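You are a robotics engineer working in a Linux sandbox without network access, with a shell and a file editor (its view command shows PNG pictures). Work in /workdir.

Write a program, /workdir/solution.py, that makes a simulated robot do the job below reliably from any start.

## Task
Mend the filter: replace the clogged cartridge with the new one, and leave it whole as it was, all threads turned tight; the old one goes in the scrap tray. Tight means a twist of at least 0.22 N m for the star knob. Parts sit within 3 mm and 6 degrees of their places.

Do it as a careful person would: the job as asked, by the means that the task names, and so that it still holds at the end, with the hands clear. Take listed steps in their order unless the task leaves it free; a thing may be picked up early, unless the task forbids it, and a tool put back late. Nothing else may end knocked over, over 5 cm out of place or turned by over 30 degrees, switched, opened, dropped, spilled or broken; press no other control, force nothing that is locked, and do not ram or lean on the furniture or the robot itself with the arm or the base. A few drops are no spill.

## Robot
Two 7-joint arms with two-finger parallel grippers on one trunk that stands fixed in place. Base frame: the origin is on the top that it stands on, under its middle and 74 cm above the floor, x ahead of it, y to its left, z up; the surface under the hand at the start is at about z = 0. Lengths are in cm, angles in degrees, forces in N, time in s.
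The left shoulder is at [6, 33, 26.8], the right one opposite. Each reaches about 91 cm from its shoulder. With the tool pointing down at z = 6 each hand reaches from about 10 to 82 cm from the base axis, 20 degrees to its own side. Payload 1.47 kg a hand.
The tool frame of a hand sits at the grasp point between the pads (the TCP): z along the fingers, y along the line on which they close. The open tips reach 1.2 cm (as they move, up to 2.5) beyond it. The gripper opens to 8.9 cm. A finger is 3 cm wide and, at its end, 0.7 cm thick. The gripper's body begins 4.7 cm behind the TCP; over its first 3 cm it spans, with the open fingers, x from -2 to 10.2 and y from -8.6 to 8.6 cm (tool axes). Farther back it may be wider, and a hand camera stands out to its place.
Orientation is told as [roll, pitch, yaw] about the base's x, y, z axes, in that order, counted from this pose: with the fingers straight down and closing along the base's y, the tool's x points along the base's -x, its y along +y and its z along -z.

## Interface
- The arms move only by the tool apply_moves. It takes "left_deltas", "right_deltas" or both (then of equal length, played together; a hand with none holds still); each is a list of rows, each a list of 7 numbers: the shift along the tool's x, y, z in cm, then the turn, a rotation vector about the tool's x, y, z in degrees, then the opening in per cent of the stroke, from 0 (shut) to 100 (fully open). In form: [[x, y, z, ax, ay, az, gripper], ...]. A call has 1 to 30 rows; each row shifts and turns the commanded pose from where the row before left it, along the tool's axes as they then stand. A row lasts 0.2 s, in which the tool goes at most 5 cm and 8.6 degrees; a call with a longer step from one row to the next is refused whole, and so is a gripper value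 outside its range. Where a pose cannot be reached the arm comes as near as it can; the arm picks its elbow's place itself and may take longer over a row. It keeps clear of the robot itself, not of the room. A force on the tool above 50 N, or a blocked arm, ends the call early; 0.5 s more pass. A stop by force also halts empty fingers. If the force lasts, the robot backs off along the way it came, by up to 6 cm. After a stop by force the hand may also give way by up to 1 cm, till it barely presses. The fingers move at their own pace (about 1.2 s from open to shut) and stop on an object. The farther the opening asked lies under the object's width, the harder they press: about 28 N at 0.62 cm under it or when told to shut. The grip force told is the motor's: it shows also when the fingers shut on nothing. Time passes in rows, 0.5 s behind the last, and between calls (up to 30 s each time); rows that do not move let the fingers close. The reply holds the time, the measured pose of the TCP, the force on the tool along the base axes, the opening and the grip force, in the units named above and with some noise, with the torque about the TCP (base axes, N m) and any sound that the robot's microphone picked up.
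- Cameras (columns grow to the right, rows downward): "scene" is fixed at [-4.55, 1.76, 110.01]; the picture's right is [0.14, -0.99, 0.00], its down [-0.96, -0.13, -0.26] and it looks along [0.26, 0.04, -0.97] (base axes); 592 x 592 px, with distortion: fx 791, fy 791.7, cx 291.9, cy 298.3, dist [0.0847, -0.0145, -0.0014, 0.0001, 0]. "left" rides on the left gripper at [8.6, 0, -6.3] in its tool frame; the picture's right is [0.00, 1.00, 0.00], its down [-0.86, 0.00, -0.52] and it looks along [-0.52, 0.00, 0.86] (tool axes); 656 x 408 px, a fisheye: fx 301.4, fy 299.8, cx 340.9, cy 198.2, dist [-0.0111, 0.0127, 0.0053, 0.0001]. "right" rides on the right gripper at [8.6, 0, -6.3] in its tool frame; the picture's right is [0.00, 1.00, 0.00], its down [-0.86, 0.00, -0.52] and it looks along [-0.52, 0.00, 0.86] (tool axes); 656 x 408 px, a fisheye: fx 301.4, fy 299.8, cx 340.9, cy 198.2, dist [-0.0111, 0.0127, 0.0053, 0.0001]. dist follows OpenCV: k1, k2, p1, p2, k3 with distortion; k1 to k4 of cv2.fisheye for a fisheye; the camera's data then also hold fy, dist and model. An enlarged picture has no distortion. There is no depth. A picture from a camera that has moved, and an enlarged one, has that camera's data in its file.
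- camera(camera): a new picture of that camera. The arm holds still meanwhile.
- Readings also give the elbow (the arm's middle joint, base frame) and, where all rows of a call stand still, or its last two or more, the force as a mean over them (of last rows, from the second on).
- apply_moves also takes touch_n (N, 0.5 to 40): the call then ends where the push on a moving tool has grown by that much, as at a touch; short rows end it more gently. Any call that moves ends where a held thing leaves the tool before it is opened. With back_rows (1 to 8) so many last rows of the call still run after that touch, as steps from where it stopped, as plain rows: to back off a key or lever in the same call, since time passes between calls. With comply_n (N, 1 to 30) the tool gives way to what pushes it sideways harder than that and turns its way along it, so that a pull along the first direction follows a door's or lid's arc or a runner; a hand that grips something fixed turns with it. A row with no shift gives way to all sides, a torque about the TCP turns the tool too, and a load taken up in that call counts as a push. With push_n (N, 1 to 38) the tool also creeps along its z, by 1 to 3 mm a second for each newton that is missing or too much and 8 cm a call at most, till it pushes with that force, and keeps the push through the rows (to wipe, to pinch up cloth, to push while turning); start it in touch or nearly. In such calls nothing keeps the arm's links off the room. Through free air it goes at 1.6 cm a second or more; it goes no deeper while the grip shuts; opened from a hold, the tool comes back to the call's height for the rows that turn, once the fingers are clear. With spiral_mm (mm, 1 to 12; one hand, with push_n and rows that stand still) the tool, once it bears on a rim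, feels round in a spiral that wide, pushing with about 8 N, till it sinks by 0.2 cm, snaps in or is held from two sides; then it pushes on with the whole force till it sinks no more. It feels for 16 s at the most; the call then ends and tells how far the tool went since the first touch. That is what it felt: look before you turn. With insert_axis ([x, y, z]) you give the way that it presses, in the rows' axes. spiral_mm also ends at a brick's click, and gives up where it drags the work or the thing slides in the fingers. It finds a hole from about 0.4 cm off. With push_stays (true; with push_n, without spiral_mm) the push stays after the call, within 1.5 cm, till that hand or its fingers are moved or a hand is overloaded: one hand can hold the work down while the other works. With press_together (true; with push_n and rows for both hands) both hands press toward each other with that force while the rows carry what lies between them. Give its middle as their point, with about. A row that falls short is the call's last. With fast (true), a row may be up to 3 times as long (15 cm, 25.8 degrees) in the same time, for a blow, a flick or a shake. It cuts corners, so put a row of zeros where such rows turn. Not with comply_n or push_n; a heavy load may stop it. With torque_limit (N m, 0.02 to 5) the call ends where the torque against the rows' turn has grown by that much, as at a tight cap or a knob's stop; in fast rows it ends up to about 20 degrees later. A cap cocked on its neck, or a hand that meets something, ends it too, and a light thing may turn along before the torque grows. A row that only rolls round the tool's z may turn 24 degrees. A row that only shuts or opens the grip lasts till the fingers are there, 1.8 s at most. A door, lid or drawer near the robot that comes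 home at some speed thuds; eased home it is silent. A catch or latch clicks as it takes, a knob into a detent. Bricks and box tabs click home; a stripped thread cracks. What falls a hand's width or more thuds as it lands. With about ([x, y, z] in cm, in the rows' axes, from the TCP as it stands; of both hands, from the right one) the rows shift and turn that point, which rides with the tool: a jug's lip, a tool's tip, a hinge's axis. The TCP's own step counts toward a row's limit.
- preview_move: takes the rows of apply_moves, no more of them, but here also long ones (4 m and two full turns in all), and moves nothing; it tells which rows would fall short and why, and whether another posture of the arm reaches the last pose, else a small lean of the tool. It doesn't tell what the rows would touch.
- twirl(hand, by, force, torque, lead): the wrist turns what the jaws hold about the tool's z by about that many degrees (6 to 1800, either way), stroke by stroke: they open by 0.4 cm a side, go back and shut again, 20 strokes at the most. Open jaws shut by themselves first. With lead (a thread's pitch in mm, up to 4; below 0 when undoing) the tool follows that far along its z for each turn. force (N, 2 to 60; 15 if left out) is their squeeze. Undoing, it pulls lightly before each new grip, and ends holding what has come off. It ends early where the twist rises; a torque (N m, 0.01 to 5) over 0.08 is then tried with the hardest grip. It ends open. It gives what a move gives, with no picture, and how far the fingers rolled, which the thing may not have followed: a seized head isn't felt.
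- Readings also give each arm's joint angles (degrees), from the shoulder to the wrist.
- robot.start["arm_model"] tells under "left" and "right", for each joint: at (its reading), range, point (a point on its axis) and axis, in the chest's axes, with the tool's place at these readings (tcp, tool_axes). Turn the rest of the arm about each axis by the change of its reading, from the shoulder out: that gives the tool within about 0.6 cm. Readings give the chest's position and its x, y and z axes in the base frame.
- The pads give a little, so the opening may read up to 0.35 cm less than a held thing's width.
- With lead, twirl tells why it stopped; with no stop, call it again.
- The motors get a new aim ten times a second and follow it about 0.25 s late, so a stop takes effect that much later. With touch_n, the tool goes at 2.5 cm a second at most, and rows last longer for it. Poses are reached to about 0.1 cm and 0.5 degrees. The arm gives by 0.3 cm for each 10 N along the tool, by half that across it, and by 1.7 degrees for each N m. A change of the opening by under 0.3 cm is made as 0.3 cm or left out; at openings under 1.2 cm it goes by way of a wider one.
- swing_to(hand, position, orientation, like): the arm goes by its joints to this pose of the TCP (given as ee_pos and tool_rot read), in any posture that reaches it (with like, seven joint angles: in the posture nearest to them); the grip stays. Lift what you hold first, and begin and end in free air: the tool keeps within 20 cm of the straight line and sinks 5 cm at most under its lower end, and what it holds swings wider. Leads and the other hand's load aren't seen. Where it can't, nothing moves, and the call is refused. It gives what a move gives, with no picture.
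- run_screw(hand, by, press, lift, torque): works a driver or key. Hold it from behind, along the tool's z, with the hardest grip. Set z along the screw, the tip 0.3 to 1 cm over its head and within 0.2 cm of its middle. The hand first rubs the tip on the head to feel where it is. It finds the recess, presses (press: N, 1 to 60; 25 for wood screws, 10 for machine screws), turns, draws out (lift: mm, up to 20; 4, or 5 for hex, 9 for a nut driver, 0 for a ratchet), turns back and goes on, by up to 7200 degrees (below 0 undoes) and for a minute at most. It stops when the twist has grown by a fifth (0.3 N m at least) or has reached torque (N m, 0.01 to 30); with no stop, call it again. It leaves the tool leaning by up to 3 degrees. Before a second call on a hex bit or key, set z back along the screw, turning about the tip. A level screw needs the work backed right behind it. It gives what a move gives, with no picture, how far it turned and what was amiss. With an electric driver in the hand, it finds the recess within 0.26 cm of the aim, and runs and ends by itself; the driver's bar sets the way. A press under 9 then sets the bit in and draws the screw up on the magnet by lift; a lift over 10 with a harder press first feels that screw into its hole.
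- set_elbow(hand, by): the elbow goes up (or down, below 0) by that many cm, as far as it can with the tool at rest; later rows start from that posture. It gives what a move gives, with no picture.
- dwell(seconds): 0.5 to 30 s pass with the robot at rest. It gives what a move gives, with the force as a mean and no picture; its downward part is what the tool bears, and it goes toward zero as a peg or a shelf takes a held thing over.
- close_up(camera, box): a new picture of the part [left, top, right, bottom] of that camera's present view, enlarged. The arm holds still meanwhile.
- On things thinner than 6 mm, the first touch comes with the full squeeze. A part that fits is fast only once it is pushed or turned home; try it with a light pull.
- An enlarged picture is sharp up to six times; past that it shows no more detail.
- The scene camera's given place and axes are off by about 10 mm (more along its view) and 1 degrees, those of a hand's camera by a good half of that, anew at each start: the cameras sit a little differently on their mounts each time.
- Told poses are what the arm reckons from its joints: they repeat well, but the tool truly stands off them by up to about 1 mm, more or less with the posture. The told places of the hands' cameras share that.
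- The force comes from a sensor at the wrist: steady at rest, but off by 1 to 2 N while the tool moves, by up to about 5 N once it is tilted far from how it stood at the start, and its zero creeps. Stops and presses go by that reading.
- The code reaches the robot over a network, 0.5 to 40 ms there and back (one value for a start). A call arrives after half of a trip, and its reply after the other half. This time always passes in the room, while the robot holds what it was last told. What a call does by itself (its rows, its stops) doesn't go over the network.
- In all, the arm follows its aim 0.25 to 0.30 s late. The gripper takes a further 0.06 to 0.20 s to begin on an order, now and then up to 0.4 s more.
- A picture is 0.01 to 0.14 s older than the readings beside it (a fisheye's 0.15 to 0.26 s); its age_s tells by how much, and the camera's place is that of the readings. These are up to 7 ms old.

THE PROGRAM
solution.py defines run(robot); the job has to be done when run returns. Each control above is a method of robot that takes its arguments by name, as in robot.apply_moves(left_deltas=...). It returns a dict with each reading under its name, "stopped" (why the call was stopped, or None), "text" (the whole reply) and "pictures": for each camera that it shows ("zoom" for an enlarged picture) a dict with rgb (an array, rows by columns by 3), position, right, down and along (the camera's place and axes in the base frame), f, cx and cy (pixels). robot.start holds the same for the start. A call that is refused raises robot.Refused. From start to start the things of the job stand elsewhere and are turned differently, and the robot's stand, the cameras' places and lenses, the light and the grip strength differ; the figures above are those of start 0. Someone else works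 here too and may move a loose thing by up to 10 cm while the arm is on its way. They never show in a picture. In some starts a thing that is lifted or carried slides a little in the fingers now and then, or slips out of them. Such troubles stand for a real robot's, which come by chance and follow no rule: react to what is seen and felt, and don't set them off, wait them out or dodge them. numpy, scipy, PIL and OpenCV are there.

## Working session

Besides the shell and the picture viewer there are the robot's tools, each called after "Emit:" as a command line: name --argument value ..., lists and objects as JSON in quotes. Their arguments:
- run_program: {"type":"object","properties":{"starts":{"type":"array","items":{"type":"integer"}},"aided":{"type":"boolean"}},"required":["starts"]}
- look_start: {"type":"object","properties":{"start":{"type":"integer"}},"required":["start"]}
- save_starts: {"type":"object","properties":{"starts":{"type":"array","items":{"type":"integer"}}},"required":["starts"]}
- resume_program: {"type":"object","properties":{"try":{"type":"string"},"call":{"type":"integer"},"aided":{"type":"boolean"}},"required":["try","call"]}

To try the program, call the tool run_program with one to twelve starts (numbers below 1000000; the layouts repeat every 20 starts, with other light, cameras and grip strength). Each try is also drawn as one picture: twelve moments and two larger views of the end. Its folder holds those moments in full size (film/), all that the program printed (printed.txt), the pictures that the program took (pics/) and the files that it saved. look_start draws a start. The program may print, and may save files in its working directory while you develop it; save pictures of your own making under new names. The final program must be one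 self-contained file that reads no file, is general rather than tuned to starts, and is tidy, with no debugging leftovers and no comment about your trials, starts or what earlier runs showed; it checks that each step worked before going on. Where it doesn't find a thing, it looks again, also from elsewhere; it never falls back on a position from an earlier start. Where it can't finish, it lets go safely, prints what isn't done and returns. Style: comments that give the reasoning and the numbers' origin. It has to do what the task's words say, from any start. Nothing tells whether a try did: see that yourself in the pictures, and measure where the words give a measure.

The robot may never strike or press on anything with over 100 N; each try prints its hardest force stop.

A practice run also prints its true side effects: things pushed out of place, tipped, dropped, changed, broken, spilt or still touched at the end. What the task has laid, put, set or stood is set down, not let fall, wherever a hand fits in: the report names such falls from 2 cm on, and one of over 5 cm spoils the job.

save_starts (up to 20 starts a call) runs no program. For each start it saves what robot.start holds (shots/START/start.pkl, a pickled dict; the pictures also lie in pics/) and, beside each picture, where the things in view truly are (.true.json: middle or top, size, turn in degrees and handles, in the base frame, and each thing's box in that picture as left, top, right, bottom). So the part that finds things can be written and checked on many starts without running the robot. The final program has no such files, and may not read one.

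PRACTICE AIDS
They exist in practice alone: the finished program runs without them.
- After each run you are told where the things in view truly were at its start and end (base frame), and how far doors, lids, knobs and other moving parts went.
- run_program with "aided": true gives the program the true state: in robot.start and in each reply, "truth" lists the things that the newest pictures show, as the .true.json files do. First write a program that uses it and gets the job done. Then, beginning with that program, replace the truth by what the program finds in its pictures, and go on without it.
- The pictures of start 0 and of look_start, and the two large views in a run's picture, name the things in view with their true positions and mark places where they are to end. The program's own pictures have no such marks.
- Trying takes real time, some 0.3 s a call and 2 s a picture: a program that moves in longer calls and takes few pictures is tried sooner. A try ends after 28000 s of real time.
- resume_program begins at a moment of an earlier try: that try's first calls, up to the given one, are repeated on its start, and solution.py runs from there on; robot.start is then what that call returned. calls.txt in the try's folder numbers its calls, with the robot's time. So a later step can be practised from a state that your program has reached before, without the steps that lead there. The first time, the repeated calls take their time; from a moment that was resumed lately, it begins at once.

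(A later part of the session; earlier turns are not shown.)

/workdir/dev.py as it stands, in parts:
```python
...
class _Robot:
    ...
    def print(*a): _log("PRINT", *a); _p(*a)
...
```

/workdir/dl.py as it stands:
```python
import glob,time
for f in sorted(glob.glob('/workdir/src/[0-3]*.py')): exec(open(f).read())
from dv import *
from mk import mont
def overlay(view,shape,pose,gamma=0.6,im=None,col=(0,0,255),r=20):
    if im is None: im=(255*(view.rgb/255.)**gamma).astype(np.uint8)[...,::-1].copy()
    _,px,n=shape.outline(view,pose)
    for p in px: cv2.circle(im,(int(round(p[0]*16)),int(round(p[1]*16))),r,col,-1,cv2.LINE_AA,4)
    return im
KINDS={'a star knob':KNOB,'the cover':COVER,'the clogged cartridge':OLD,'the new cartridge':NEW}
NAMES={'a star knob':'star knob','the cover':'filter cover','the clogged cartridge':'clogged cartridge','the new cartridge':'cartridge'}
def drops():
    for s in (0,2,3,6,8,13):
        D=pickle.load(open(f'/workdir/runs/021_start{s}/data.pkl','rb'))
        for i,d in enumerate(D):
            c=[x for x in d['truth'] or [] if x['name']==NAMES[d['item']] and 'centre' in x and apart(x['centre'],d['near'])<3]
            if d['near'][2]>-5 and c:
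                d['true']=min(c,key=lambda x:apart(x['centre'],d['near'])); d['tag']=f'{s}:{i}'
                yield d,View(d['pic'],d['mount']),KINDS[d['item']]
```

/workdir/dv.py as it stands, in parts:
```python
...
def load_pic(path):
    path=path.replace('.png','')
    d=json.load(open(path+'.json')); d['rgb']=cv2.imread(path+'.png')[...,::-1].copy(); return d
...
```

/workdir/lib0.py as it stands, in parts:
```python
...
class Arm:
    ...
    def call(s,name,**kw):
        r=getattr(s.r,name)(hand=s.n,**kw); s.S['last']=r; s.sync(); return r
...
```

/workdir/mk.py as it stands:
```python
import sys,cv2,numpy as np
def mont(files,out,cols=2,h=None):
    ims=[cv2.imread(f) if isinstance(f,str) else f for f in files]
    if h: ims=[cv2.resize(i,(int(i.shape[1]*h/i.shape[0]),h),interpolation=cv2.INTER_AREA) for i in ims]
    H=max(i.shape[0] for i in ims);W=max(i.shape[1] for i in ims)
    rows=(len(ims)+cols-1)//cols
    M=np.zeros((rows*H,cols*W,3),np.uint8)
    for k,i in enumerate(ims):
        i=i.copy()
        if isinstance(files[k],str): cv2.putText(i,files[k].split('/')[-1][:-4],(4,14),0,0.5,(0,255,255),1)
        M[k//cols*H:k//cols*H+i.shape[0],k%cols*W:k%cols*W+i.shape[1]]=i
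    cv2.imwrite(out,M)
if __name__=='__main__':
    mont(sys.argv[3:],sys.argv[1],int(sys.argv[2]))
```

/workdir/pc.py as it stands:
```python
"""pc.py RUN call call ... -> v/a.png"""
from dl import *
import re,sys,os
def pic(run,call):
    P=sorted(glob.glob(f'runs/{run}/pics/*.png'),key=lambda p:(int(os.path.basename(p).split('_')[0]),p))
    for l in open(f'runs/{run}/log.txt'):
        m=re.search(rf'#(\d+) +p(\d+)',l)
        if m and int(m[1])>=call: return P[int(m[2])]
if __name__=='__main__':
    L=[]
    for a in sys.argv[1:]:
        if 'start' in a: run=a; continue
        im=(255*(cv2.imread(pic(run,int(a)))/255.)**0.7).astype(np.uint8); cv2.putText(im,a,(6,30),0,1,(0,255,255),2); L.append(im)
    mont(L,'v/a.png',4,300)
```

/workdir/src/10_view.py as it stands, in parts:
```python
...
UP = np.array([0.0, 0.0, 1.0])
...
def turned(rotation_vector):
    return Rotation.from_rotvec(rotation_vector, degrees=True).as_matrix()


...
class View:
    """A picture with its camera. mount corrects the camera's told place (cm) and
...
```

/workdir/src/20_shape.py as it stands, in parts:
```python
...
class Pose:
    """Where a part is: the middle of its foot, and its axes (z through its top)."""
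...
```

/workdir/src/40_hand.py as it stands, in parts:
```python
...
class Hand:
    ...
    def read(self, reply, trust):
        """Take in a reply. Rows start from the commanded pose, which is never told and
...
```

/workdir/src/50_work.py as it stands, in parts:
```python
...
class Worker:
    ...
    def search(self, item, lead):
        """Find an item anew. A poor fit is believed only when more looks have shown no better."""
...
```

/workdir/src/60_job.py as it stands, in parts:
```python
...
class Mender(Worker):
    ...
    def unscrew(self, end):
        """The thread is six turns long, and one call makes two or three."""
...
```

Emit:
run_program --starts '[100,101,102,103,104,105,106,107,108,109,110,111]' --aided true

```text
start 100: the program ran to its end; ended at 3244 s after 1090 calls; force stops 0; side effects: rinse bowl on the floor; picture: runs/036_start100/film.png
truly, at the start (base frame, cm): cartridge middle [34.1, 32.8, 3.2], turned 28.0 degrees; filter cover middle [29.0, 12.0, 7.7], turned -90.0 degrees; star knob middle [29.0, 18.2, 12.0], turned -90.0 degrees; star knob middle [29.0, 5.8, 12.0], turned -90.0 degrees; clogged cartridge middle [29.0, 12.0, 6.2], turned -90.0 degrees; scrap tray top [21.6, -13.9, 0.4], turned -72.0 degrees; leaflet middle [54.5, 0.7, 13.3], turned -73.0 degrees; scrap tray middle [21.6, -13.9, 1.5], turned -72.0 degrees
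truly, at the end (base frame, cm): cartridge middle [34.1, 32.8, 3.2], turned 28.0 degrees; star knob middle [30.0, 44.0, 1.5], turned -143.0 degrees; star knob middle [46.1, 33.9, 1.5], turned -180.0 degrees; clogged cartridge middle [29.0, 12.0, 6.2], turned -90.0 degrees; scrap tray top [21.6, -13.9, 0.4], turned -72.0 degrees; white strainer block middle [25.5, -80.5, 0.7], turned -90.0 degrees
Stopped: the cover is nowhere to be seen. Not done: take the cover off; put the clogged cartridge in the tray; seat the new cartridge; put the cover on; screw the second knob on; screw the first knob on; turn both knobs tight.

start 101: the program ran to its end; ended at 1489 s after 496 calls; force stops 0; side effects: none; picture: runs/036_start101/film.png
truly, at the start (base frame, cm): cartridge middle [23.1, -16.8, 3.2], turned 68.0 degrees; filter cover middle [53.0, -6.0, 7.7], turned 0.0 degrees; star knob middle [46.8, -6.0, 12.0], turned 0.0 degrees; star knob middle [59.2, -6.0, 12.0], turned 0.0 degrees; clogged cartridge middle [53.0, -6.0, 6.2], turned 0.0 degrees; scrap tray top [73.2, -16.0, 0.4], turned -26.0 degrees; leaflet middle [59.2, 23.1, 13.3], turned 18.0 degrees
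truly, at the end (base frame, cm): cartridge middle [53.0, -6.0, 6.2], turned -11.0 degrees; filter cover middle [53.0, -6.0, 7.7], turned 0.0 degrees; star knob middle [46.8, -6.0, 12.0], turned 125.0 degrees; star knob middle [59.2, -6.0, 12.0], turned 150.0 degrees; clogged cartridge middle [70.0, -15.9, 3.6], turned -5.0 degrees; scrap tray top [73.2, -16.0, 0.4], turned -26.0 degrees

start 102: the program ran to its end; ended at 1601 s after 525 calls; force stops 0; side effects: none; picture: runs/036_start102/film.png
truly, at the start (base frame, cm): cartridge middle [23.3, 11.6, 3.2], turned -44.0 degrees; filter cover middle [29.0, -3.0, 7.7], turned -90.0 degrees; star knob middle [29.0, 3.2, 12.0], turned -90.0 degrees; star knob middle [29.0, -9.2, 12.0], turned -90.0 degrees; clogged cartridge middle [29.0, -3.0, 6.2], turned -90.0 degrees; scrap tray top [33.7, -29.1, 0.4], turned -92.0 degrees; scrap tray middle [33.7, -29.1, 1.5], turned -92.0 degrees; leaflet middle [59.2, -13.3, 13.3], turned -98.0 degrees
truly, at the end (base frame, cm): cartridge middle [29.0, -3.0, 6.2], turned -94.0 degrees; filter cover middle [29.0, -3.0, 7.7], turned -90.0 degrees; star knob middle [29.0, 3.2, 12.0], turned 145.0 degrees; clogged cartridge middle [33.0, -30.1, 3.6], turned -147.0 degrees; scrap tray top [33.7, -29.1, 0.4], turned -92.0 degrees

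start 103: the program ran to its end; ended at 1732 s after 639 calls; force stops 0; side effects: none; picture: runs/036_start103/film.png
truly, at the start (base frame, cm): cartridge middle [36.2, 16.7, 3.2], turned 149.0 degrees; filter cover middle [24.0, 7.0, 7.7], turned -90.0 degrees; star knob middle [24.0, 13.2, 12.0], turned -90.0 degrees; star knob middle [24.0, 0.8, 12.0], turned -90.0 degrees; clogged cartridge middle [24.0, 7.0, 6.2], turned -90.0 degrees; scrap tray top [19.9, -18.3, 0.4], turned -101.0 degrees; leaflet middle [56.8, 10.9, 13.3], turned -84.0 degrees; scrap tray middle [19.9, -18.3, 1.5], turned -101.0 degrees
truly, at the end (base frame, cm): cartridge middle [24.0, 7.0, 6.2], turned 139.0 degrees; filter cover middle [24.0, 7.1, 7.7], turned 90.0 degrees; star knob middle [24.0, 13.2, 12.0], turned 70.0 degrees; star knob middle [24.0, 0.8, 12.0], turned 60.0 degrees; clogged cartridge middle [20.3, -17.0, 3.6], turned -105.0 degrees; scrap tray top [19.9, -18.3, 0.4], turned -101.0 degrees; white strainer block middle [20.5, -85.5, 0.7], turned -90.0 degrees

start 104: the program ran to its end; ended at 1174 s after 555 calls; force stops 0; side effects: none; picture: runs/036_start104/film.png
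truly, at the start (base frame, cm): cartridge middle [37.0, 27.9, 3.2], turned -174.0 degrees; filter cover middle [29.0, 12.0, 7.7], turned -90.0 degrees; star knob middle [29.0, 18.2, 12.0], turned -90.0 degrees; star knob middle [29.0, 5.8, 12.0], turned -90.0 degrees; clogged cartridge middle [29.0, 12.0, 6.2], turned -90.0 degrees; scrap tray top [20.6, -15.0, 0.4], turned -84.0 degrees; leaflet middle [58.3, 17.3, 13.3], turned -107.0 degrees
truly, at the end (base frame, cm): cartridge middle [29.0, 11.9, 6.2], turned 97.0 degrees; filter cover middle [36.6, 50.4, 5.3], turned 44.0 degrees; star knob middle [32.0, 39.0, 1.5], turned -167.0 degrees; star knob middle [35.9, -6.9, 1.5], turned 127.0 degrees; clogged cartridge middle [20.9, -16.0, 3.6], turned -124.0 degrees; scrap tray top [20.6, -15.0, 0.4], turned -84.0 degrees; white strainer block middle [25.5, -80.5, 0.7], turned -90.0 degrees
Stopped: there is no free place for the cover. Not done: put the cover on; screw the second knob on; screw the first knob on; turn both knobs tight.

start 105: the program ran to its end; ended at 1438 s after 684 calls; force stops 0; side effects: none; picture: runs/036_start105/film.png
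truly, at the start (base frame, cm): cartridge middle [17.3, 10.7, 3.2], turned 130.0 degrees; filter cover middle [29.0, 2.0, 7.7], turned -90.0 degrees; star knob middle [29.0, 8.2, 12.0], turned -90.0 degrees; star knob middle [29.0, -4.2, 12.0], turned -90.0 degrees; clogged cartridge middle [29.0, 2.0, 6.2], turned -90.0 degrees; scrap tray top [22.2, -25.7, 0.4], turned -67.0 degrees; leaflet middle [54.1, 2.2, 13.3], turned -105.0 degrees; scrap tray middle [22.2, -25.7, 1.5], turned -67.0 degrees
truly, at the end (base frame, cm): cartridge middle [17.3, 10.7, 3.2], turned 130.0 degrees; filter cover middle [45.0, 37.0, 5.3], turned 6.0 degrees; star knob middle [34.0, 18.9, 1.5], turned 14.0 degrees; clogged cartridge middle [20.0, -11.1, 3.2], turned -6.0 degrees; scrap tray top [22.2, -25.7, 0.4], turned -67.0 degrees
Stopped: the clogged cartridge will not go in its place. Not done: put the clogged cartridge in the tray; seat the new cartridge; put the cover on; screw the second knob on; screw the first knob on; turn both knobs tight.

start 106: the program ran to its end; ended at 2576 s after 1060 calls; force stops 0; side effects: none; picture: runs/036_start106/film.png
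truly, at the start (base frame, cm): cartridge middle [23.3, 28.2, 3.2], turned -108.0 degrees; filter cover middle [29.0, 12.0, 7.7], turned -90.0 degrees; star knob middle [29.0, 18.2, 12.0], turned -90.0 degrees; star knob middle [29.0, 5.8, 12.0], turned -90.0 degrees; clogged cartridge middle [29.0, 12.0, 6.2], turned -90.0 degrees; scrap tray top [17.3, -15.0, 0.4], turned -74.0 degrees; leaflet middle [56.2, 1.3, 13.3], turned -98.0 degrees; scrap tray middle [17.3, -15.0, 1.5], turned -74.0 degrees
truly, at the end (base frame, cm): cartridge middle [29.0, 12.0, 6.2], turned -58.0 degrees; filter cover middle [29.0, 12.1, 7.7], turned -90.0 degrees; star knob middle [29.0, 18.2, 12.0], turned -140.0 degrees; star knob middle [29.0, 5.8, 12.0], turned 61.0 degrees; clogged cartridge middle [17.1, -14.0, 3.6], turned -88.0 degrees; scrap tray top [17.3, -15.0, 0.4], turned -74.0 degrees; white strainer block middle [25.5, -80.5, 0.7], turned -90.0 degrees

start 107: the program ran to its end; ended at 1457 s after 475 calls; force stops 0; side effects: none; picture: runs/036_start107/film.png
truly, at the start (base frame, cm): cartridge middle [24.0, 44.7, 3.2], turned -17.0 degrees; filter cover middle [29.0, 12.0, 7.7], turned -90.0 degrees; star knob middle [29.0, 18.2, 12.0], turned -90.0 degrees; star knob middle [29.0, 5.8, 12.0], turned -90.0 degrees; clogged cartridge middle [29.0, 12.0, 6.2], turned -90.0 degrees; scrap tray top [30.3, -7.6, 0.4], turned -87.0 degrees; scrap tray middle [30.3, -7.6, 1.5], turned -87.0 degrees; leaflet middle [61.4, 21.0, 13.3], turned -85.0 degrees
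truly, at the end (base frame, cm): cartridge middle [29.0, 12.0, 6.2], turned 153.0 degrees; filter cover middle [29.0, 12.0, 7.7], turned -90.0 degrees; star knob middle [29.0, 18.2, 12.0], turned 59.0 degrees; star knob middle [29.0, 5.8, 12.0], turned 41.0 degrees; clogged cartridge middle [30.1, -9.1, 3.6], turned -110.0 degrees; scrap tray top [30.3, -7.6, 0.4], turned -87.0 degrees; white strainer block middle [25.5, -80.5, 0.7], turned -90.0 degrees

start 108: the program ran to its end; ended at 1471 s after 491 calls; force stops 0; side effects: none; picture: runs/036_start108/film.png
truly, at the start (base frame, cm): cartridge middle [29.8, 33.4, 3.2], turned -90.0 degrees; filter cover middle [24.0, 7.0, 7.7], turned -90.0 degrees; star knob middle [24.0, 13.2, 12.0], turned -90.0 degrees; star knob middle [24.0, 0.8, 12.0], turned -90.0 degrees; clogged cartridge middle [24.0, 7.0, 6.2], turned -90.0 degrees; scrap tray top [24.7, -20.9, 0.4], turned -121.0 degrees; leaflet middle [59.4, -3.3, 13.3], turned -91.0 degrees; scrap tray middle [24.7, -20.9, 1.5], turned -121.0 degrees
truly, at the end (base frame, cm): cartridge middle [24.0, 7.0, 6.2], turned 122.0 degrees; filter cover middle [24.0, 7.0, 7.7], turned -90.0 degrees; star knob middle [24.0, 13.2, 12.0], turned 69.0 degrees; star knob middle [24.0, 0.8, 12.0], turned 62.0 degrees; clogged cartridge middle [24.8, -20.0, 3.6], turned -119.0 degrees; scrap tray top [24.7, -20.9, 0.4], turned -121.0 degrees; white strainer block middle [20.5, -85.5, 0.7], turned -90.0 degrees

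start 109: the program ran to its end; ended at 1470 s after 479 calls; force stops 0; side effects: none; picture: runs/036_start109/film.png
truly, at the start (base frame, cm): cartridge middle [32.4, 34.8, 3.2], turned -7.0 degrees; filter cover middle [29.0, 7.0, 7.7], turned -90.0 degrees; star knob middle [29.0, 13.2, 12.0], turned -90.0 degrees; star knob middle [29.0, 0.8, 12.0], turned -90.0 degrees; clogged cartridge middle [29.0, 7.0, 6.2], turned -90.0 degrees; scrap tray top [24.5, -20.5, 0.4], turned -121.0 degrees; leaflet middle [57.8, 4.5, 13.3], turned -95.0 degrees; scrap tray middle [24.5, -20.5, 1.5], turned -121.0 degrees
truly, at the end (base frame, cm): cartridge middle [29.0, 7.0, 6.2], turned 22.0 degrees; filter cover middle [29.0, 7.0, 7.7], turned -90.0 degrees; star knob middle [29.0, 13.2, 12.0], turned 52.0 degrees; star knob middle [29.0, 0.8, 12.0], turned 69.0 degrees; clogged cartridge middle [24.9, -19.9, 3.6], turned -118.0 degrees; scrap tray top [24.5, -20.5, 0.4], turned -121.0 degrees; white strainer block middle [25.5, -85.5, 0.7], turned -90.0 degrees

start 110: the program ran to its end; ended at 1613 s after 567 calls; force stops 0; side effects: none; picture: runs/036_start110/film.png
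truly, at the start (base frame, cm): cartridge middle [35.8, 15.0, 3.2], turned 106.0 degrees; filter cover middle [29.0, 2.0, 7.7], turned -90.0 degrees; star knob middle [29.0, 8.2, 12.0], turned -90.0 degrees; star knob middle [29.0, -4.2, 12.0], turned -90.0 degrees; clogged cartridge middle [29.0, 2.0, 6.2], turned -90.0 degrees; scrap tray top [31.7, -26.2, 0.4], turned -110.0 degrees; leaflet middle [59.1, -1.4, 13.3], turned -97.0 degrees; scrap tray middle [31.7, -26.2, 1.5], turned -110.0 degrees
truly, at the end (base frame, cm): cartridge middle [29.0, 2.0, 6.2], turned 35.0 degrees; filter cover middle [29.0, 2.0, 7.7], turned -90.0 degrees; star knob middle [29.0, 8.2, 12.0], turned 54.0 degrees; star knob middle [29.0, -4.2, 12.0], turned -13.0 degrees; clogged cartridge middle [32.2, -25.0, 3.6], turned -136.0 degrees; scrap tray top [31.7, -26.2, 0.4], turned -110.0 degrees

start 111: the program ran to its end; ended at 1564 s after 537 calls; force stops 0; side effects: none; picture: runs/036_start111/film.png
truly, at the start (base frame, cm): cartridge middle [18.9, 21.5, 3.2], turned 49.0 degrees; filter cover middle [29.0, 7.0, 7.7], turned -90.0 degrees; star knob middle [29.0, 13.2, 12.0], turned -90.0 degrees; star knob middle [29.0, 0.8, 12.0], turned -90.0 degrees; clogged cartridge middle [29.0, 7.0, 6.2], turned -90.0 degrees; scrap tray top [29.3, -17.8, 0.4], turned -96.0 degrees; leaflet middle [49.5, 19.7, 13.3], turned -99.0 degrees; scrap tray middle [29.3, -17.8, 1.5], turned -96.0 degrees
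truly, at the end (base frame, cm): cartridge middle [29.0, 7.0, 6.2], turned 61.0 degrees; filter cover middle [29.0, 6.9, 7.7], turned -90.0 degrees; star knob middle [29.0, 13.2, 12.0], turned 67.0 degrees; star knob middle [29.0, 0.8, 12.0], turned 67.0 degrees; clogged cartridge middle [29.1, -16.8, 3.6], turned 179.0 degrees; white strainer block middle [25.5, -85.5, 0.7], turned -90.0 degrees
```

```bash
cd /workdir; ./ev 036 130 12
```

```text
== 036_start100 3244.4 #1090 p291 END cpu 851.11756798
 727.1 #220 p44  STOP apply_moves stopped in row 9 (left hand): the held thing left the tool; the commanded pose is now the measur
 727.1 #220 p44  SOUND heard: thud
 727.1 #220 p44  !! fd Slipped 
 728.7 #221 p44  SOUND heard: thud, thud
 729.5 #222 p44  search(cover, [60.08, 34.98, 19.26])
1005.7 #321 p73  search(cover, [34.33, 55.76, 8.19])
1273.5 #420 p101  search(cover, [34.13, 56.02, 8.17])
1558.7 #519 p129  search(cover, [60.24, 73.1, 4.43])
1840.8 #613 p157  nudge(cover)
1876.7 #625 p157  search(cover, [55.77, 74.88, 3.92])
2215.9 #739 p190  search(cover, [43.68, 74.06, 3.64])
2531.8 #845 p220  search(cover, [50.33, -4.71, 4.06])
== 036_start101 1489.2 #496 p91  END cpu 33.947294428
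 808.7 #296 p60  search(new, [23.1, -16.91, 3.2])
== 036_start102 1600.9 #525 p89  END cpu 33.783395848
 874.5 #310 p58  close_on(new, G(right h5.5 turn 240 lean 0)) -> False 
 904.5 #320 p59  search(new, [23.32, 11.66, 3.2])
== 036_start103 1731.5 #639 p110 END cpu 63.846748323
 746.3 #238 p44  STOP apply_moves stopped in row 8 (left hand): the held thing left the tool; the commanded pose is now the measur
 746.3 #238 p44  SOUND heard: thud
 746.3 #238 p44  !! fd Slipped 
 748.9 #240 p44  search(cover, [30.66, 41.9, 19.04])
 848.6 #298 p56  search(cover, [31.0, 42.0, 0.0])
 897.9 #324 p61  check_load() -> False held P[-9.78, 0.0, 4.86] tilt 114.2 spin -0 lean 65.8 gap 2.41
== 036_start104 1174.4 #555 p129 END cpu 53.085644571
 928.7 #360 p70  well_held() -> False 
 939.8 #369 p73  check_load() -> False held P[4.67, 0.06, 11.57] tilt 157.2 spin -179 lean -22.8 gap 2.44
 949.0 #375 p75  check_load() -> False held P[4.67, 0.06, 11.57] tilt 157.2 spin -179 lean -22.8 gap 2.44
 958.9 #384 p77  check_load() -> False held P[4.67, 0.06, 11.57] tilt 157.2 spin -179 lean -22.8 gap 2.44
 958.9 #384 p77  set_down -> False 
 970.0 #394 p80  check_load() -> False held P[4.67, 0.06, 11.57] tilt 157.2 spin -179 lean -22.8 gap 2.44
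 979.2 #400 p82  check_load() -> False held P[4.67, 0.06, 11.57] tilt 157.2 spin -179 lean -22.8 gap 2.44
 987.1 #407 p84  check_load() -> False held P[4.67, 0.06, 11.57] tilt 157.2 spin -179 lean -22.8 gap 2.44
 987.1 #407 p84  set_down -> False 
 996.1 #416 p87  check_load() -> False held P[4.67, 0.06, 11.57] tilt 157.2 spin -179 lean -22.8 gap 2.44
1005.2 #422 p89  check_load() -> False held P[4.67, 0.06, 11.57] tilt 157.2 spin -179 lean -22.8 gap 2.44
1015.5 #431 p91  check_load() -> False held P[4.67, 0.06, 11.57] tilt 157.2 spin -179 lean -22.8 gap 2.44
== 036_start105 1438.1 #684 p118 END cpu 35.630605929
1432.8 #682 p118 PRINT Stopped: the clogged cartridge will not go in its place. Not done: put the clogged cartridge in the tray; s
== 036_start106 2576.5 #1060 p189 END cpu 268.880740368
 921.6 #367 p64  STOP apply_moves stopped in row 6 (left hand): the held thing left the tool; the commanded pose is now the measur
 923.9 #369 p64  search(cover, [31.07, 42.06, 23.25])
1149.6 #462 p88  search(cover, [57.0, 46.0, 0.0])
1156.9 #469 p90  fit_load -> False 
1241.4 #515 p98  search(cover, [49.0, 34.0, 0.0])
1249.0 #522 p100  fit_load -> False 
1318.7 #564 p108  set_down -> False 
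1340.2 #580 p112  check_load() -> False held P[-10.95, 0.01, 0.63] tilt 90.4 spin 0 lean 89.6 gap 2.39
1351.7 #590 p114  fit_load -> False 
1390.3 #614 p117  STOP apply_moves stopped in row 5 (left hand): the held thing left the tool; the commanded pose is now the measu
1392.6 #616 p117  search(cover, [36.27, 43.91, 14.99])
1562.9 #674 p132  close_on(cover, G(left h2.5 turn 180 lean 0)) -> False 
== 036_start107 1456.9 #475 p86  END cpu 31.69429696
== 036_start108 1470.8 #491 p86  END cpu 31.010954236
== 036_start109 1469.7 #479 p84  END cpu 31.263708977
== 036_start110 1613.2 #567 p100 END cpu 49.387346141
 890.8 #342 p64  STOP apply_moves stopped in row 7 (left hand): the held thing left the tool; the commanded pose is now the measur
 893.0 #344 p64  search(cover, [30.97, 40.94, 24.09])
1218.1 #442 p80  close_on(first, G(left h2.8 turn 160 lean 0)) -> False 
1231.0 #449 p81  search(first, [32.01, 27.0, 2.0])
1299.1 #493 p90  fit_load -> False 
== 036_start111 1564.4 #537 p91  END cpu 33.251476836
 895.2 #333 p63  fit_load -> False 
```

```bash
cd /workdir; ./tl 036_start105 240 360 40; echo; ./tl 036_start104 325 376 30
```

```text
#241 fs (P[28.91, 2.06, 3.0] spin 90, 0.89) 
#246 fd(8.50, 0.50) -> False [28.91, 2.08, 8.57] gap 7.28
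#248 fs (P[28.93, 2.07, 3.01] spin 90, 0.84) 
#252 close True 
#252 put_in_tray()
#252 !! put_in_tray Blocked the tray is out of this arm's reach
#252 free ([20.0, -11.0, 0.0] yaw -62 tilt 0 most 30) 
#259 check_load() -> True held P[0.03, 0.0, 5.54] tilt 179.4 spin -30 lean 0.5 gap 4.87
#261 fd(8.56, 0.50) -> False [20.0, -10.92, 8.51] gap 4.87
#263 check_load() -> True held P[0.03, -0.01, 5.49] tilt 179.3 spin -30 lean 0.4 gap 4.87
#267 fd(4.92, 0.20) -> True [20.09, -10.99, 5.58] gap 4.87
#269 check_load() -> True held P[0.02, -0.06, 5.53] tilt 179.3 spin -30 lean 0.4 gap 4.87
#269 lower -> 0.03 
#274 fs (P[20.0, -10.98, 0.0] spin 148, 0.92) 
#274 set_down -> True 
#274 set_aside -> True 
#274 cg (left h5.5 turn 100 lean 0) 
#274 park(right)
#276 swing([14.28, -63.92, 38.0], tool(105)) [14.27, -63.92, 38.0] gap 7.28
#280 swing([20.0, -10.98, 23.02], tool(100)) [20.01, -10.97, 23.0] gap 4.87
#283 fd(13.00, 0.50) -> False [19.99, -10.94, 12.92] gap 7.28
#285 fs (P[20.08, -10.98, 0.0] spin 148, 0.91) 
#288 fd(5.50, 0.50) -> False [20.11, -10.94, 5.44] gap 7.28
#290 fs (P[20.08, -10.98, 0.0] spin 148, 0.79) 
#296 close True 
#296 put_in_tray()
#299 swing([22.01, -27.02, 23.05], tool(105)) [21.14, -20.49, 23.02] gap 4.93
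#299 !! put_in_tray Blocked the left arm cannot get to [ 22. -27. 23.]
#299 free ([20.0, -11.0, 0.0] yaw 108 tilt 0 most 30) 
#305 check_load() -> True held P[0.02, -0.1, 5.53] tilt 179.5 spin 132 lean 0.3 gap 4.93
#307 fd(8.54, 0.50) -> False [19.9, -10.98, 8.65] gap 4.87
#309 check_load() -> True held P[0.02, -0.08, 5.52] tilt 179.5 spin 132 lean 0.3 gap 4.87
#313 fd(4.94, 0.20) -> True [19.91, -10.99, 5.6] gap 4.87
#315 check_load() -> True held P[0.07, -0.08, 5.55] tilt 179.5 spin 132 lean 0.3 gap 4.87
#315 lower -> 0.03 
#320 fs (P[20.0, -11.04, 0.0] spin 156, 0.91) 
#320 set_down -> True 
#320 set_aside -> True 
#320 cg (right h5.5 turn 300 lean 0) 
#320 park(left)

#325 fd(18.30, 0.50) -> False [44.95, 46.07, 18.27] gap 4.83
#327 fs (P[45.06, 46.02, 0.0] spin -161, 0.75) 
#329 fd(10.80, 0.50) -> False [45.04, 46.03, 10.8] gap 4.83
#331 fs (P[45.06, 46.01, 0.0] spin -161, 0.69) 
#336 close True 
#336 fit_load(0, 2.40, 10.90)
#340 check_load() -> True held P[0.01, 0.1, 11.09] tilt 179.2 spin -178 lean 0.2 gap 2.48
#342 fd(22.04, 0.50) -> False [29.09, 11.99, 22.02] gap 2.48
#344 check_load() -> True held P[-0.09, 0.15, 11.19] tilt 178.8 spin -178 lean 0.8 gap 2.48
#344 well_held() -> True 
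#350 fd(13.05, 0.20) -> True [29.15, 11.95, 15.26] gap 2.48
#352 check_load() -> True held P[-0.23, 0.08, 11.17] tilt 178.3 spin -177 lean 1.5 gap 2.48
#352 lower -> 1.62 
#357 check_load() -> True held P[5.28, 0.05, 10.31] tilt 151.9 spin -179 lean -28.1 gap 2.44
#360 check_load() -> True held P[4.67, 0.06, 11.57] tilt 157.2 spin -179 lean -22.8 gap 2.44
#360 well_held() -> False 
#360 free ([45.0, 46.0, 0.0] yaw -162 tilt 0 most 30) 
#369 check_load() -> False held P[4.67, 0.06, 11.57] tilt 157.2 spin -179 lean -22.8 gap 2.44
#371 fd(15.51, 0.50) -> False [45.19, 46.03, 15.37] gap 2.44
#375 check_load() -> False held P[4.67, 0.06, 11.57] tilt 157.2 spin -179 lean -22.8 gap 2.44
```

```bash
cd /workdir; ./tl 036_start100 190 230 20; python pc.py 036_start104 345 352 360 369 375 036_start100 217 227
```

```text
#192 fs (P[29.98, 43.98, 0.0] spin -143, 0.91) 
#192 set_down -> True 
#192 set_aside -> True 
#192 cg (left h10.8 turn 0 lean 0) 
#197 fd(20.70, 0.50) -> False [29.13, 11.91, 20.72] gap 4.87
#199 fs (P[28.97, 12.04, 2.34] spin 90, 0.78) 
#204 fd(13.14, 0.50) -> False [28.98, 12.01, 13.09] gap 4.87
#206 fs (P[29.0, 12.02, 2.38] spin 90, 0.70) 
#210 close True 
#210 free ([60.0, 35.0, 0.0] yaw -178 tilt 0 most 30) 
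#218 check_load() -> True held P[-0.29, 0.0, 10.94] tilt 178.4 spin -180 lean 1.5 gap 2.47
#220 STOP apply_moves stopped in row 9 (left hand): the held thing left the tool; the commanded pose is now the measured one
#220 SOUND heard: thud
#220 !! fd Slipped 
#220 !! set_aside Slipped 
#221 SOUND heard: thud, thud
#222 search(cover, [60.08, 34.98, 19.26])
```

View /workdir/v/a.png

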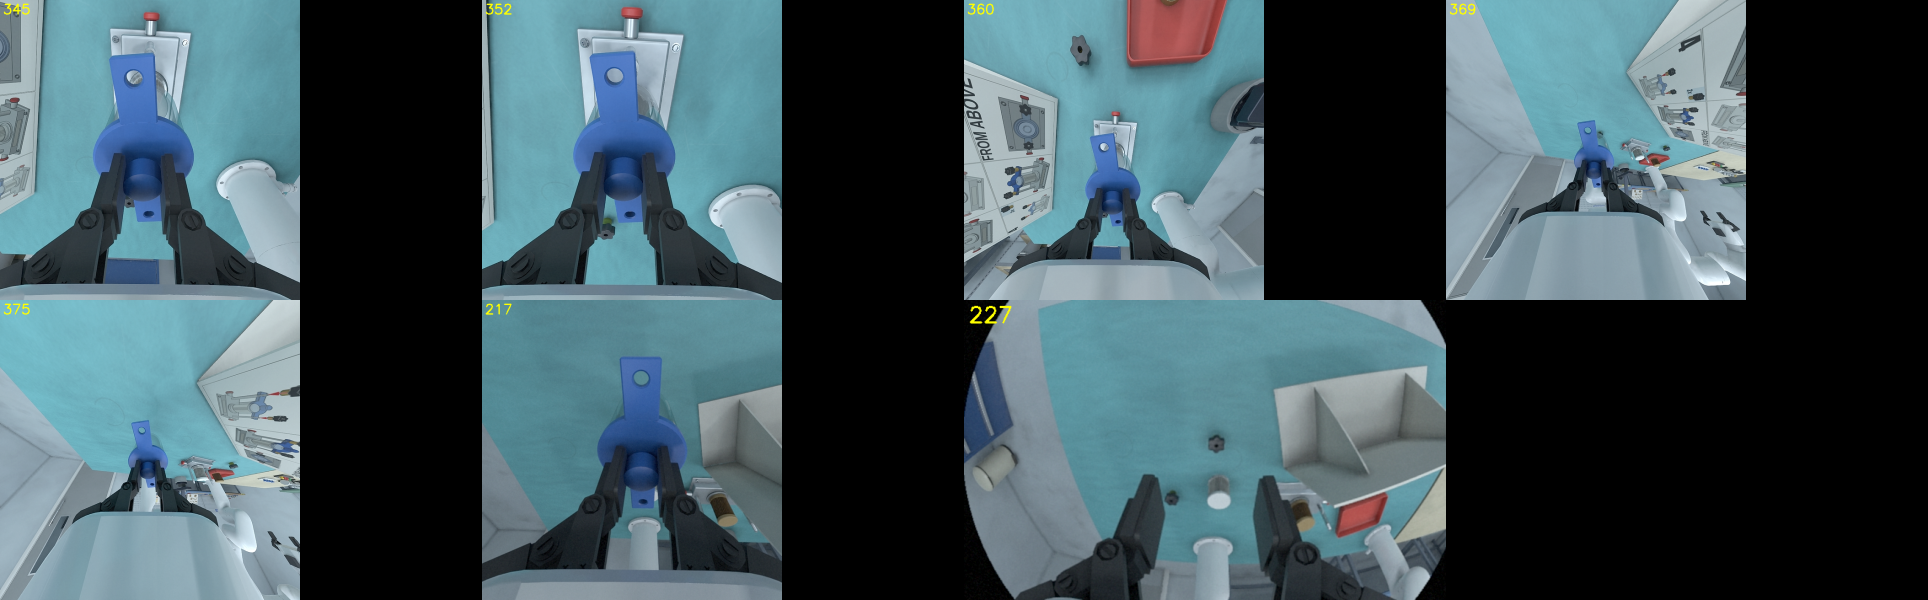

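View /workdir/runs/036_start100/film.png

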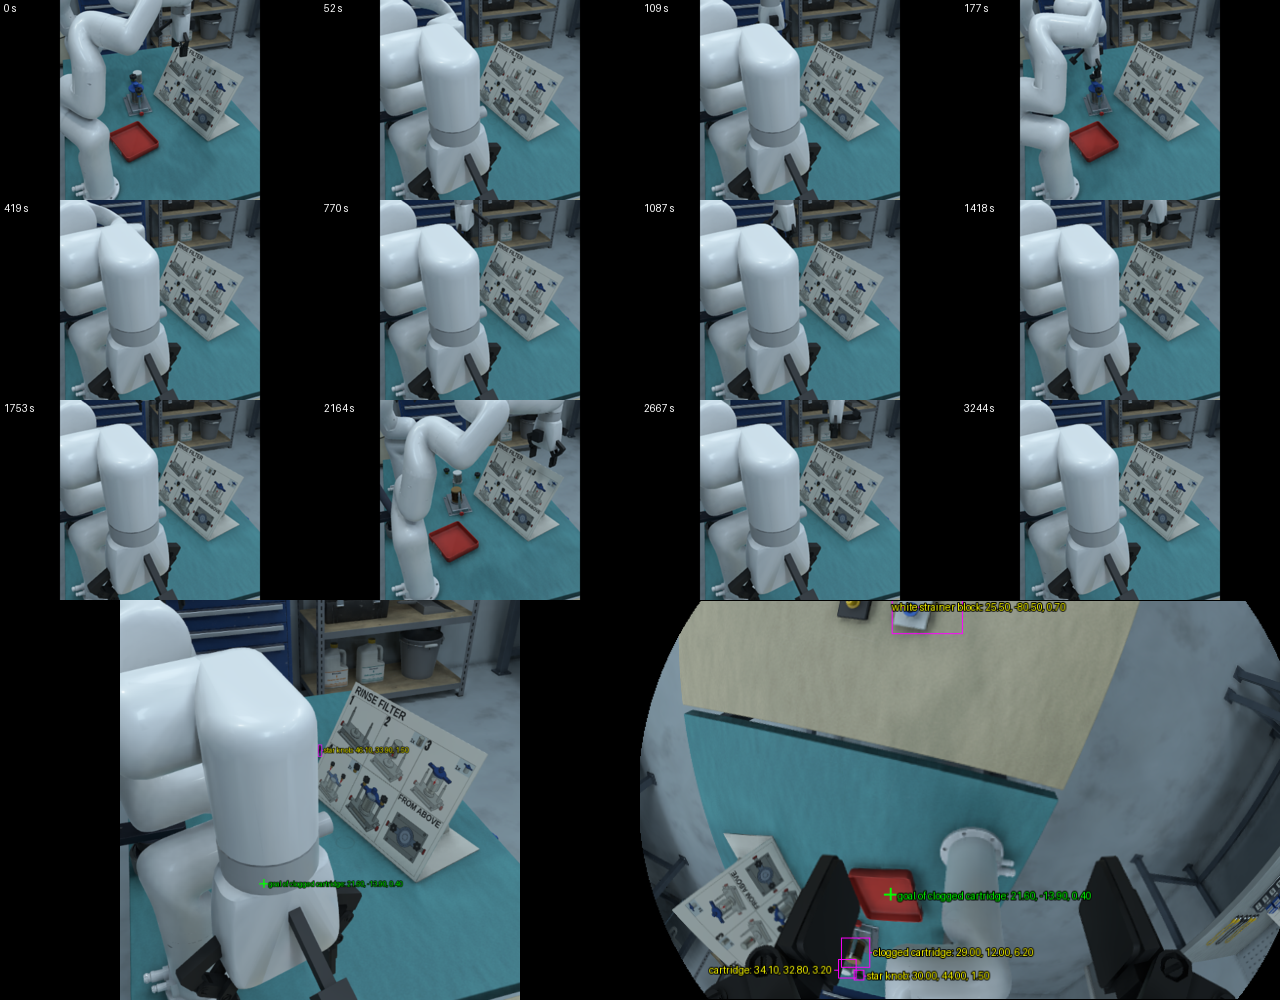

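```bash
cd /workdir; cat ov.py; grep -E "#(34[0-9]|35[0-9]|360) " runs/036_start104/log.txt | cut -c1-170; grep -E "calibrate ->" runs/036_start104/log.txt
```

```text
"""ov.py RUN KIND call... : overlay the logged fit on the logged picture"""
import os
from pc import *
run,kind=sys.argv[1],eval(sys.argv[2]); L=[]
st=pickle.load(open(sorted(glob.glob(f'runs/{run}/state_*.pkl'),key=os.path.getsize)[-1],'rb'))
log=open(f'runs/{run}/log.txt').read().split('\n')
P=sorted(glob.glob(f'runs/{run}/pics/*.png'))
for c in map(int,sys.argv[3:]):
    f=pic(run,c); pc_=load_pic(f)
    l=[l for l in log if re.search(rf'#{c} .*fit_(fallen|lying|standing|held)',l)]
    side=[re.search(r'_(left|right)\.png',p)[1] for p in P[:P.index(f)+1] if re.search(r'_(left|right)\.png',p)][-1]
    v=View(pc_,st['mount'][side]); im=(255*(v.rgb/255.)**.7).astype(np.uint8)[...,::-1].copy()
    m=l and re.search(r'\(P(\[.*?\]) tilt (\S+) spin (\S+),',l[-1])
    if m:
        t,s=float(m[2]),float(m[3])
        p=Pose(eval(m[1]),turned(UP*s)@turned([0,t,0]) if 20<t<160 else turned(UP*s)@turned([180*(t>90),0,0]))
        im=overlay(v,kind.shape,p,r=30)
    cv2.putText(im,str(c),(6,30),0,1,(0,255,255),2); L.append(im)
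mont(L,'v/a.png',4,320)
 888.0 #340 p65     fit_held() -> (P[28.94, 11.95, 14.68] tilt 0.9 spin 88, 0.47) 
 888.0 #340 p65    check_load() -> True held P[0.01, 0.1, 11.09] tilt 179.2 spin -178 lean 0.2 gap 2.48
 891.2 #342 p65    feel_down(22.04, 0.50) -> False [29.09, 11.99, 22.02] gap 2.48 rolled 
 892.2 #344 p66     fit_held() -> (P[29.05, 12.01, 10.87] tilt 0.7 spin 90, 0.48) 
 892.2 #344 p66    check_load() -> True held P[-0.09, 0.15, 11.19] tilt 178.8 spin -178 lean 0.8 gap 2.48
 892.2 #344 p66    well_held() -> True 
 892.2 #344 p66    lower(S([29.0, 11.99, 2.4] yaw 90 tilt 0 most 30), 10.90)
 905.0 #350 p66     feel_down(13.05, 0.20) -> True [29.15, 11.95, 15.26] gap 2.48 rolled 
 906.0 #352 p67      fit_held() -> (P[29.05, 12.07, 4.09] tilt 1.2 spin 89, 0.45) 
 906.0 #352 p67     check_load() -> True held P[-0.23, 0.08, 11.17] tilt 178.3 spin -177 lean 1.5 gap 2.48
 906.0 #352 p67    lower -> 1.62 
 924.5 #355 p68     fit_held() -> (P[28.85, 9.73, 2.09] tilt 11.4 spin 89, 0.32) 
 925.9 #357 p69     fit_held() -> (P[29.11, 6.46, 4.98] tilt 28.9 spin 92, 0.35) 
 925.9 #357 p69    check_load() -> True held P[5.28, 0.05, 10.31] tilt 151.9 spin -179 lean -28.1 gap 2.44
 928.7 #360 p70     fit_held() -> (P[29.01, 7.19, 10.77] tilt 23.5 spin 91, 0.38) 
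 928.7 #360 p70    check_load() -> True held P[4.67, 0.06, 11.57] tilt 157.2 spin -179 lean -22.8 gap 2.44
 928.7 #360 p70    well_held() -> False 
 928.7 #360 p70    set_aside((left))
 928.7 #360 p70     free_spot((left), ()) -> S([45.0, 46.0, 0.0] yaw -162 tilt 0 most 30) 
  88.7 #51  p12  calibrate -> None P[29.14, 12.08, 0.0] tilt 0.0 spin 90 [ 0.35 -0.05 -0.06  0.25 -0.15  0.03]
 188.1 #105 p24  calibrate -> None P[29.0, 11.99, 0.0] tilt 0.0 spin 90 [ 0.26 -0.05 -0.53  0.18 -0.3   0.8 ]
```

```bash
cd /workdir; cat > sl.py <<'E'
import re,glob,sys
for f in sorted(sum([glob.glob(f'runs/{r}_start*/log.txt') for r in sys.argv[1:]],[])):
    L=open(f).read().split('\n'); out=[]; inj=False
    for i,l in enumerate(L):
        m=re.search(r'close_on\((\w+), G\(\w+ h(\S+).*-> True',l)
        if m: out.append('| '+m[1][:3]+' ')
        if 'unscrew(' in l: out.append('| kn ')
        m=re.search(r'check_load\(\) -> (\w+) held P\[(.*?), .*?, (.*?)\]',l)
        if m: out.append(f'{float(m[3]):.1f}'+('?' if m[1]=='False' else '')+' ')
        if 'INJECT' in l: out.append('INJ ')
        if 'left the tool' in l:
            n=[re.search(r'search\(\w+, (.*)\)',x) for x in L[i:i+12]]; n=[x for x in n if x]
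            out.append('**SLIP'+(n[0][1].replace(' ','') if n else '')+' ')
    print(f.split('/')[1],''.join(out)[:420])
E
python sl.py 036 027 029
```

```text
027_start1 | kn 2.9 2.9 2.9 | kn 2.9 2.9 3.7 | cov 10.8 10.8 10.8 | clo 5.6 5.6 5.6 | new 5.6 5.5 5.5 5.5 | cov 10.9 10.9 10.8 | sec 2.8 2.8 2.8 | fir 2.8 2.8 2.8 2.8 2.8 | fir 2.8 2.8 2.8 
027_start11 | kn 2.8 2.8 2.8 | kn 2.9 2.9 2.9 | cov 10.8 10.9 10.9 | clo 5.5 5.5 5.5 | new 5.4 5.4 5.4 | cov 10.9 10.9 10.9 10.9 | sec 2.8 2.8 2.8 | fir 2.8 2.8 2.8 
027_start18 | kn 2.8 2.8 2.8 | kn 2.7 2.8 2.7 | cov 10.8 10.9 10.9 | clo 5.5 5.5 5.5 
027_start2 | kn 2.8 2.8 2.8 | kn 3.1 3.1 3.1 | cov 10.9 10.9 10.9 | clo 5.5 5.5 5.5 | new 5.4 5.4 5.4 5.4 | cov 10.8 10.8 10.9 10.8 | sec 2.8 2.8 2.8 2.8 2.8 | sec 2.7 2.8 2.7 2.8 2.7 | sec 2.8 2.8 2.8 | fir 2.8 2.8 2.8 
027_start3 | kn 3.3 3.3 3.2 | kn 3.2 3.2 3.2 | cov 10.9 10.9 10.9 | clo 5.5 5.5 5.7 | new 5.4 5.4 5.4 5.4 | cov 10.8 10.9 10.8 10.8 | sec 2.7 2.7 2.7 | fir 2.7 2.7 2.7 
027_start5 | kn 2.9 2.9 2.9 | kn 2.7 2.7 2.8 | cov 10.8 10.9 10.8 | clo 5.9 5.9 5.9 | new 5.5 5.5 5.5 | cov 10.9 10.8 10.8 | sec 2.8 2.8 2.8 | fir 2.8 2.8 2.8 
029_start18 | kn 3.0 3.0 2.9 | kn 2.7 2.8 2.7 | cov 10.8 10.9 10.9 | clo 5.5 5.6 5.5 | new 5.3 5.3 5.3 | new 5.5 5.5 5.4 | cov 10.9 10.9 10.9 | sec 2.9 2.9 2.9 | fir 2.8 2.8 2.8 
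029_start2 | kn 2.8 2.8 2.8 | kn 3.5 3.5 3.5 | cov 10.9 10.8 10.8 | clo 5.6 5.5 5.5 | new 5.4 5.4 5.4 | cov 10.8 10.7 10.8 | sec 2.7 2.7 2.7 | fir 2.8 2.8 2.8 
029_start3 | kn 3.2 3.2 3.1 | kn 3.2 3.2 3.2 | cov 10.9 10.9 10.9 | clo 5.5 5.5 5.5 | new 5.5 5.4 5.4 5.4 | cov 10.9 10.9 10.8 10.8 | sec 2.8 2.8 2.7 | fir 2.8 2.8 2.8 
036_start100 | kn 2.8 2.9 2.9 | kn 2.8 2.8 2.8 | cov 10.9 **SLIP[60.08,34.98,19.26] 
036_start101 | kn 3.2 3.2 3.2 | kn 3.3 3.2 3.3 | cov 10.8 10.8 10.8 | clo 5.5 5.5 5.5 | new 5.5 5.5 5.5 | cov 11.2 11.1 11.1 11.1 | sec 2.8 2.8 2.8 | fir 2.8 2.8 2.8 
036_start102 | kn 2.7 2.8 2.7 | kn 2.9 2.9 2.9 | cov 10.9 10.9 10.9 | clo 5.5 5.6 5.5 | new 5.5 5.4 5.5 | cov 10.8 10.8 10.8 | sec 2.8 2.8 2.8 | fir 2.8 2.8 2.8 
036_start103 | kn 2.9 2.9 2.9 | kn 2.9 3.0 3.0 | cov 11.1 **SLIP[30.66,41.9,19.04] | cov 9.5 7.8 5.3 5.3 | cov 4.9? 4.9 5.0 5.0 | cov 10.9 10.9 10.9 | clo 5.6 5.6 5.7 | new 5.4 5.4 5.4 | cov 10.9 10.9 10.9 | sec 2.7 2.7 2.8 | fir 2.8 2.7 2.8 
036_start104 | kn 3.0 3.0 3.0 | kn 3.0 3.0 3.0 | cov 10.8 10.8 10.9 | clo 5.5 5.5 5.5 | new 5.5 5.5 5.5 | cov 11.1 11.2 11.2 10.3 11.6 11.6? 11.6? 11.6? 11.6? 11.6? 11.6? 11.6? 11.6? 11.6? 11.6? 11.6? 11.6? 11.6? 11.6? 11.6? 11.6? 11.6? 11.6? 11.6? 11.6? 11.6? 11.6? 11.6? 11.6? 
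036_start105 | kn 3.1 3.1 3.1 | kn 2.9 2.9 2.9 | cov 10.9 10.9 10.9 | clo 5.5 5.5 5.5 | clo 5.5 5.5 5.5 | clo 5.5 5.5 5.5 | clo 6.0 6.0 6.0 | clo 5.5 5.5 5.5 | clo 6.8 6.8 6.8 | clo 5.5 5.5 5.5 | clo 5.5 5.4 5.5 | clo 5.5 5.5 5.5 | clo 5.5 5.5 5.5 
036_start106 | kn 2.8 2.8 2.8 | kn 2.6 2.7 2.6 | cov 10.9 10.9 10.9 | clo 5.6 6.0 6.2 | new 5.5 5.5 5.5 | cov **SLIP[31.07,42.06,23.25] | cov 1.5 1.5 1.5 1.5 | cov 9.1 7.8 5.2 5.2 | cov 2.6 4.2 0.8 1.2 0.6 0.6? 1.1 | cov 9.6 **SLIP[36.27,43.91,14.99] | cov -2.2 -3.9 -4.7 **SLIP[54.89,45.31,2.49] | cov 11.2 11.1 11.1 | sec 2.7 2.8 2.7 | fir 0.8 0.9 0.9 0.9 | fir 1.7 1.7 1.7 1.8 | fir 2.8 2.8 2.8 
036_start107 | kn 2.7 2.8 2.7 | kn 3.0 2.9 2.9 | cov 10.8 10.9 10.9 | clo 5.5 5.5 5.5 | new 5.5 5.6 5.5 5.5 | cov 10.9 10.9 10.9 10.9 | sec 2.7 2.8 2.8 | fir 2.8 2.8 2.8 
036_start108 | kn 3.0 3.0 3.0 | kn 2.8 2.8 2.8 | cov 10.8 10.9 10.9 | clo 5.6 5.5 5.5 | new 5.5 5.5 5.5 5.5 | cov 10.9 10.9 10.9 10.8 | sec 2.8 2.8 2.9 | fir 2.8 2.8 2.8 
036_start109 | kn 2.9 2.9 2.9 | kn 2.8 2.8 2.8 | cov 10.9 10.8 10.8 | clo 5.6 5.6 5.6 | new 5.5 5.5 5.5 | cov 10.8 10.8 10.8 | sec 2.8 2.8 2.8 | fir 2.7 2.8 2.8 
036_start110 | kn 3.0 3.0 2.9 | kn 3.1 3.1 3.1 | cov 10.8 10.8 10.9 | clo 5.6 5.6 5.7 | new 5.5 5.5 5.5 | cov **SLIP[30.97,40.94,24.09] | cov 10.8 10.9 10.8 | sec 2.8 2.8 2.7 | fir 2.8 2.9 2.8 | fir 2.8 2.8 2.8 
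036_start111 | kn 3.0 3.0 3.0 | kn 2.8 2.8 2.8 | cov 11.0 11.0 11.0 | clo 5.6 5.6 5.7 | new 5.2 5.2 5.2 | new 5.5 5.5 5.5 | cov 11.1 11.1 11.1 | sec 2.8 2.8 2.8 | fir 2.8 2.7 2.7 
```

```bash
cd /workdir; cat dl.py dv.py | head -70; cat > hv.py <<'E'
"""hv.py RUN SIDE KIND call... : refit a held part from the nominal grip and overlay"""
import os
from pc import *
run,side,kind=sys.argv[1],sys.argv[2],eval(sys.argv[3]); L=[]
st=pickle.load(open(sorted(glob.glob(f'runs/{run}/state_*.pkl'),key=lambda f:int(f.split('_')[-1][:-4]))[-1],'rb'))
log=open(f'runs/{run}/log.txt').read().split('\n')
for c in map(int,sys.argv[4:]):
    v=View(load_pic(pic(run,c)),st['mount'][side])
    l=[l for l in log if re.search(rf'#{c} .*fit_(held|standing)',l)]
    m=re.search(r'\(P(\[.*?\]) tilt (\S+) spin (\S+),',l[-1]); t,s=float(m[2]),float(m[3])
    p=Pose(eval(m[1]),turned(UP*s))
    im=(255*(v.rgb/255.)**.7).astype(np.uint8)[...,::-1].copy(); L.append(im)
    L.append(overlay(v,kind.shape,p,r=30))
mont(L,'v/a.png',4,480)
E
python hv.py 036_start104 left COVER 331 344 352
```

```text
import glob,time
for f in sorted(glob.glob('/workdir/src/[0-3]*.py')): exec(open(f).read())
from dv import *
from mk import mont
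def overlay(view,shape,pose,gamma=0.6,im=None,col=(0,0,255),r=20):
    if im is None: im=(255*(view.rgb/255.)**gamma).astype(np.uint8)[...,::-1].copy()
    _,px,n=shape.outline(view,pose)
    for p in px: cv2.circle(im,(int(round(p[0]*16)),int(round(p[1]*16))),r,col,-1,cv2.LINE_AA,4)
    return im
KINDS={'a star knob':KNOB,'the cover':COVER,'the clogged cartridge':OLD,'the new cartridge':NEW}
NAMES={'a star knob':'star knob','the cover':'filter cover','the clogged cartridge':'clogged cartridge','the new cartridge':'cartridge'}
def drops():
    for s in (0,2,3,6,8,13):
        D=pickle.load(open(f'/workdir/runs/021_start{s}/data.pkl','rb'))
        for i,d in enumerate(D):
            c=[x for x in d['truth'] or [] if x['name']==NAMES[d['item']] and 'centre' in x and apart(x['centre'],d['near'])<3]
            if d['near'][2]>-5 and c:
                d['true']=min(c,key=lambda x:apart(x['centre'],d['near'])); d['tag']=f'{s}:{i}'
                yield d,View(d['pic'],d['mount']),KINDS[d['item']]
import numpy as np, cv2, pickle, json, glob, os
def load_pic(path):
    path=path.replace('.png','')
    d=json.load(open(path+'.json')); d['rgb']=cv2.imread(path+'.png')[...,::-1].copy(); return d
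def truth(s):
    T={}
    for c in ['scene','left','right']:
        for t in json.load(open(f'/workdir/shots/{s%20}/pics/000_{c}.true.json'))['things']:
            if 'centre' in t and t['name']!='star knob': T[t['name']]=t
    return T
def proj(p,P):
    P=np.atleast_2d(P); v=(P-p['position'])@np.array([p['right'],p['down'],p['along']]).T
    m=p.get('model'); k=p.get('dist')
    if m=='fisheye':
        r=np.hypot(v[:,0],v[:,1])+1e-9; t=np.arctan2(r,v[:,2]); s=t*(1+k[0]*t**2+k[1]*t**4+k[2]*t**6+k[3]*t**8)/r
        x,y=v[:,0]*s,v[:,1]*s
    else:
        x,y=v[:,0]/v[:,2],v[:,1]/v[:,2]
        if m: r2=x*x+y*y; s=1+k[0]*r2+k[1]*r2*r2; x,y=x*s,y*s
    return np.c_[p['cx']+p['f']*x,p['cy']+p.get('fy',p['f'])*y]
```

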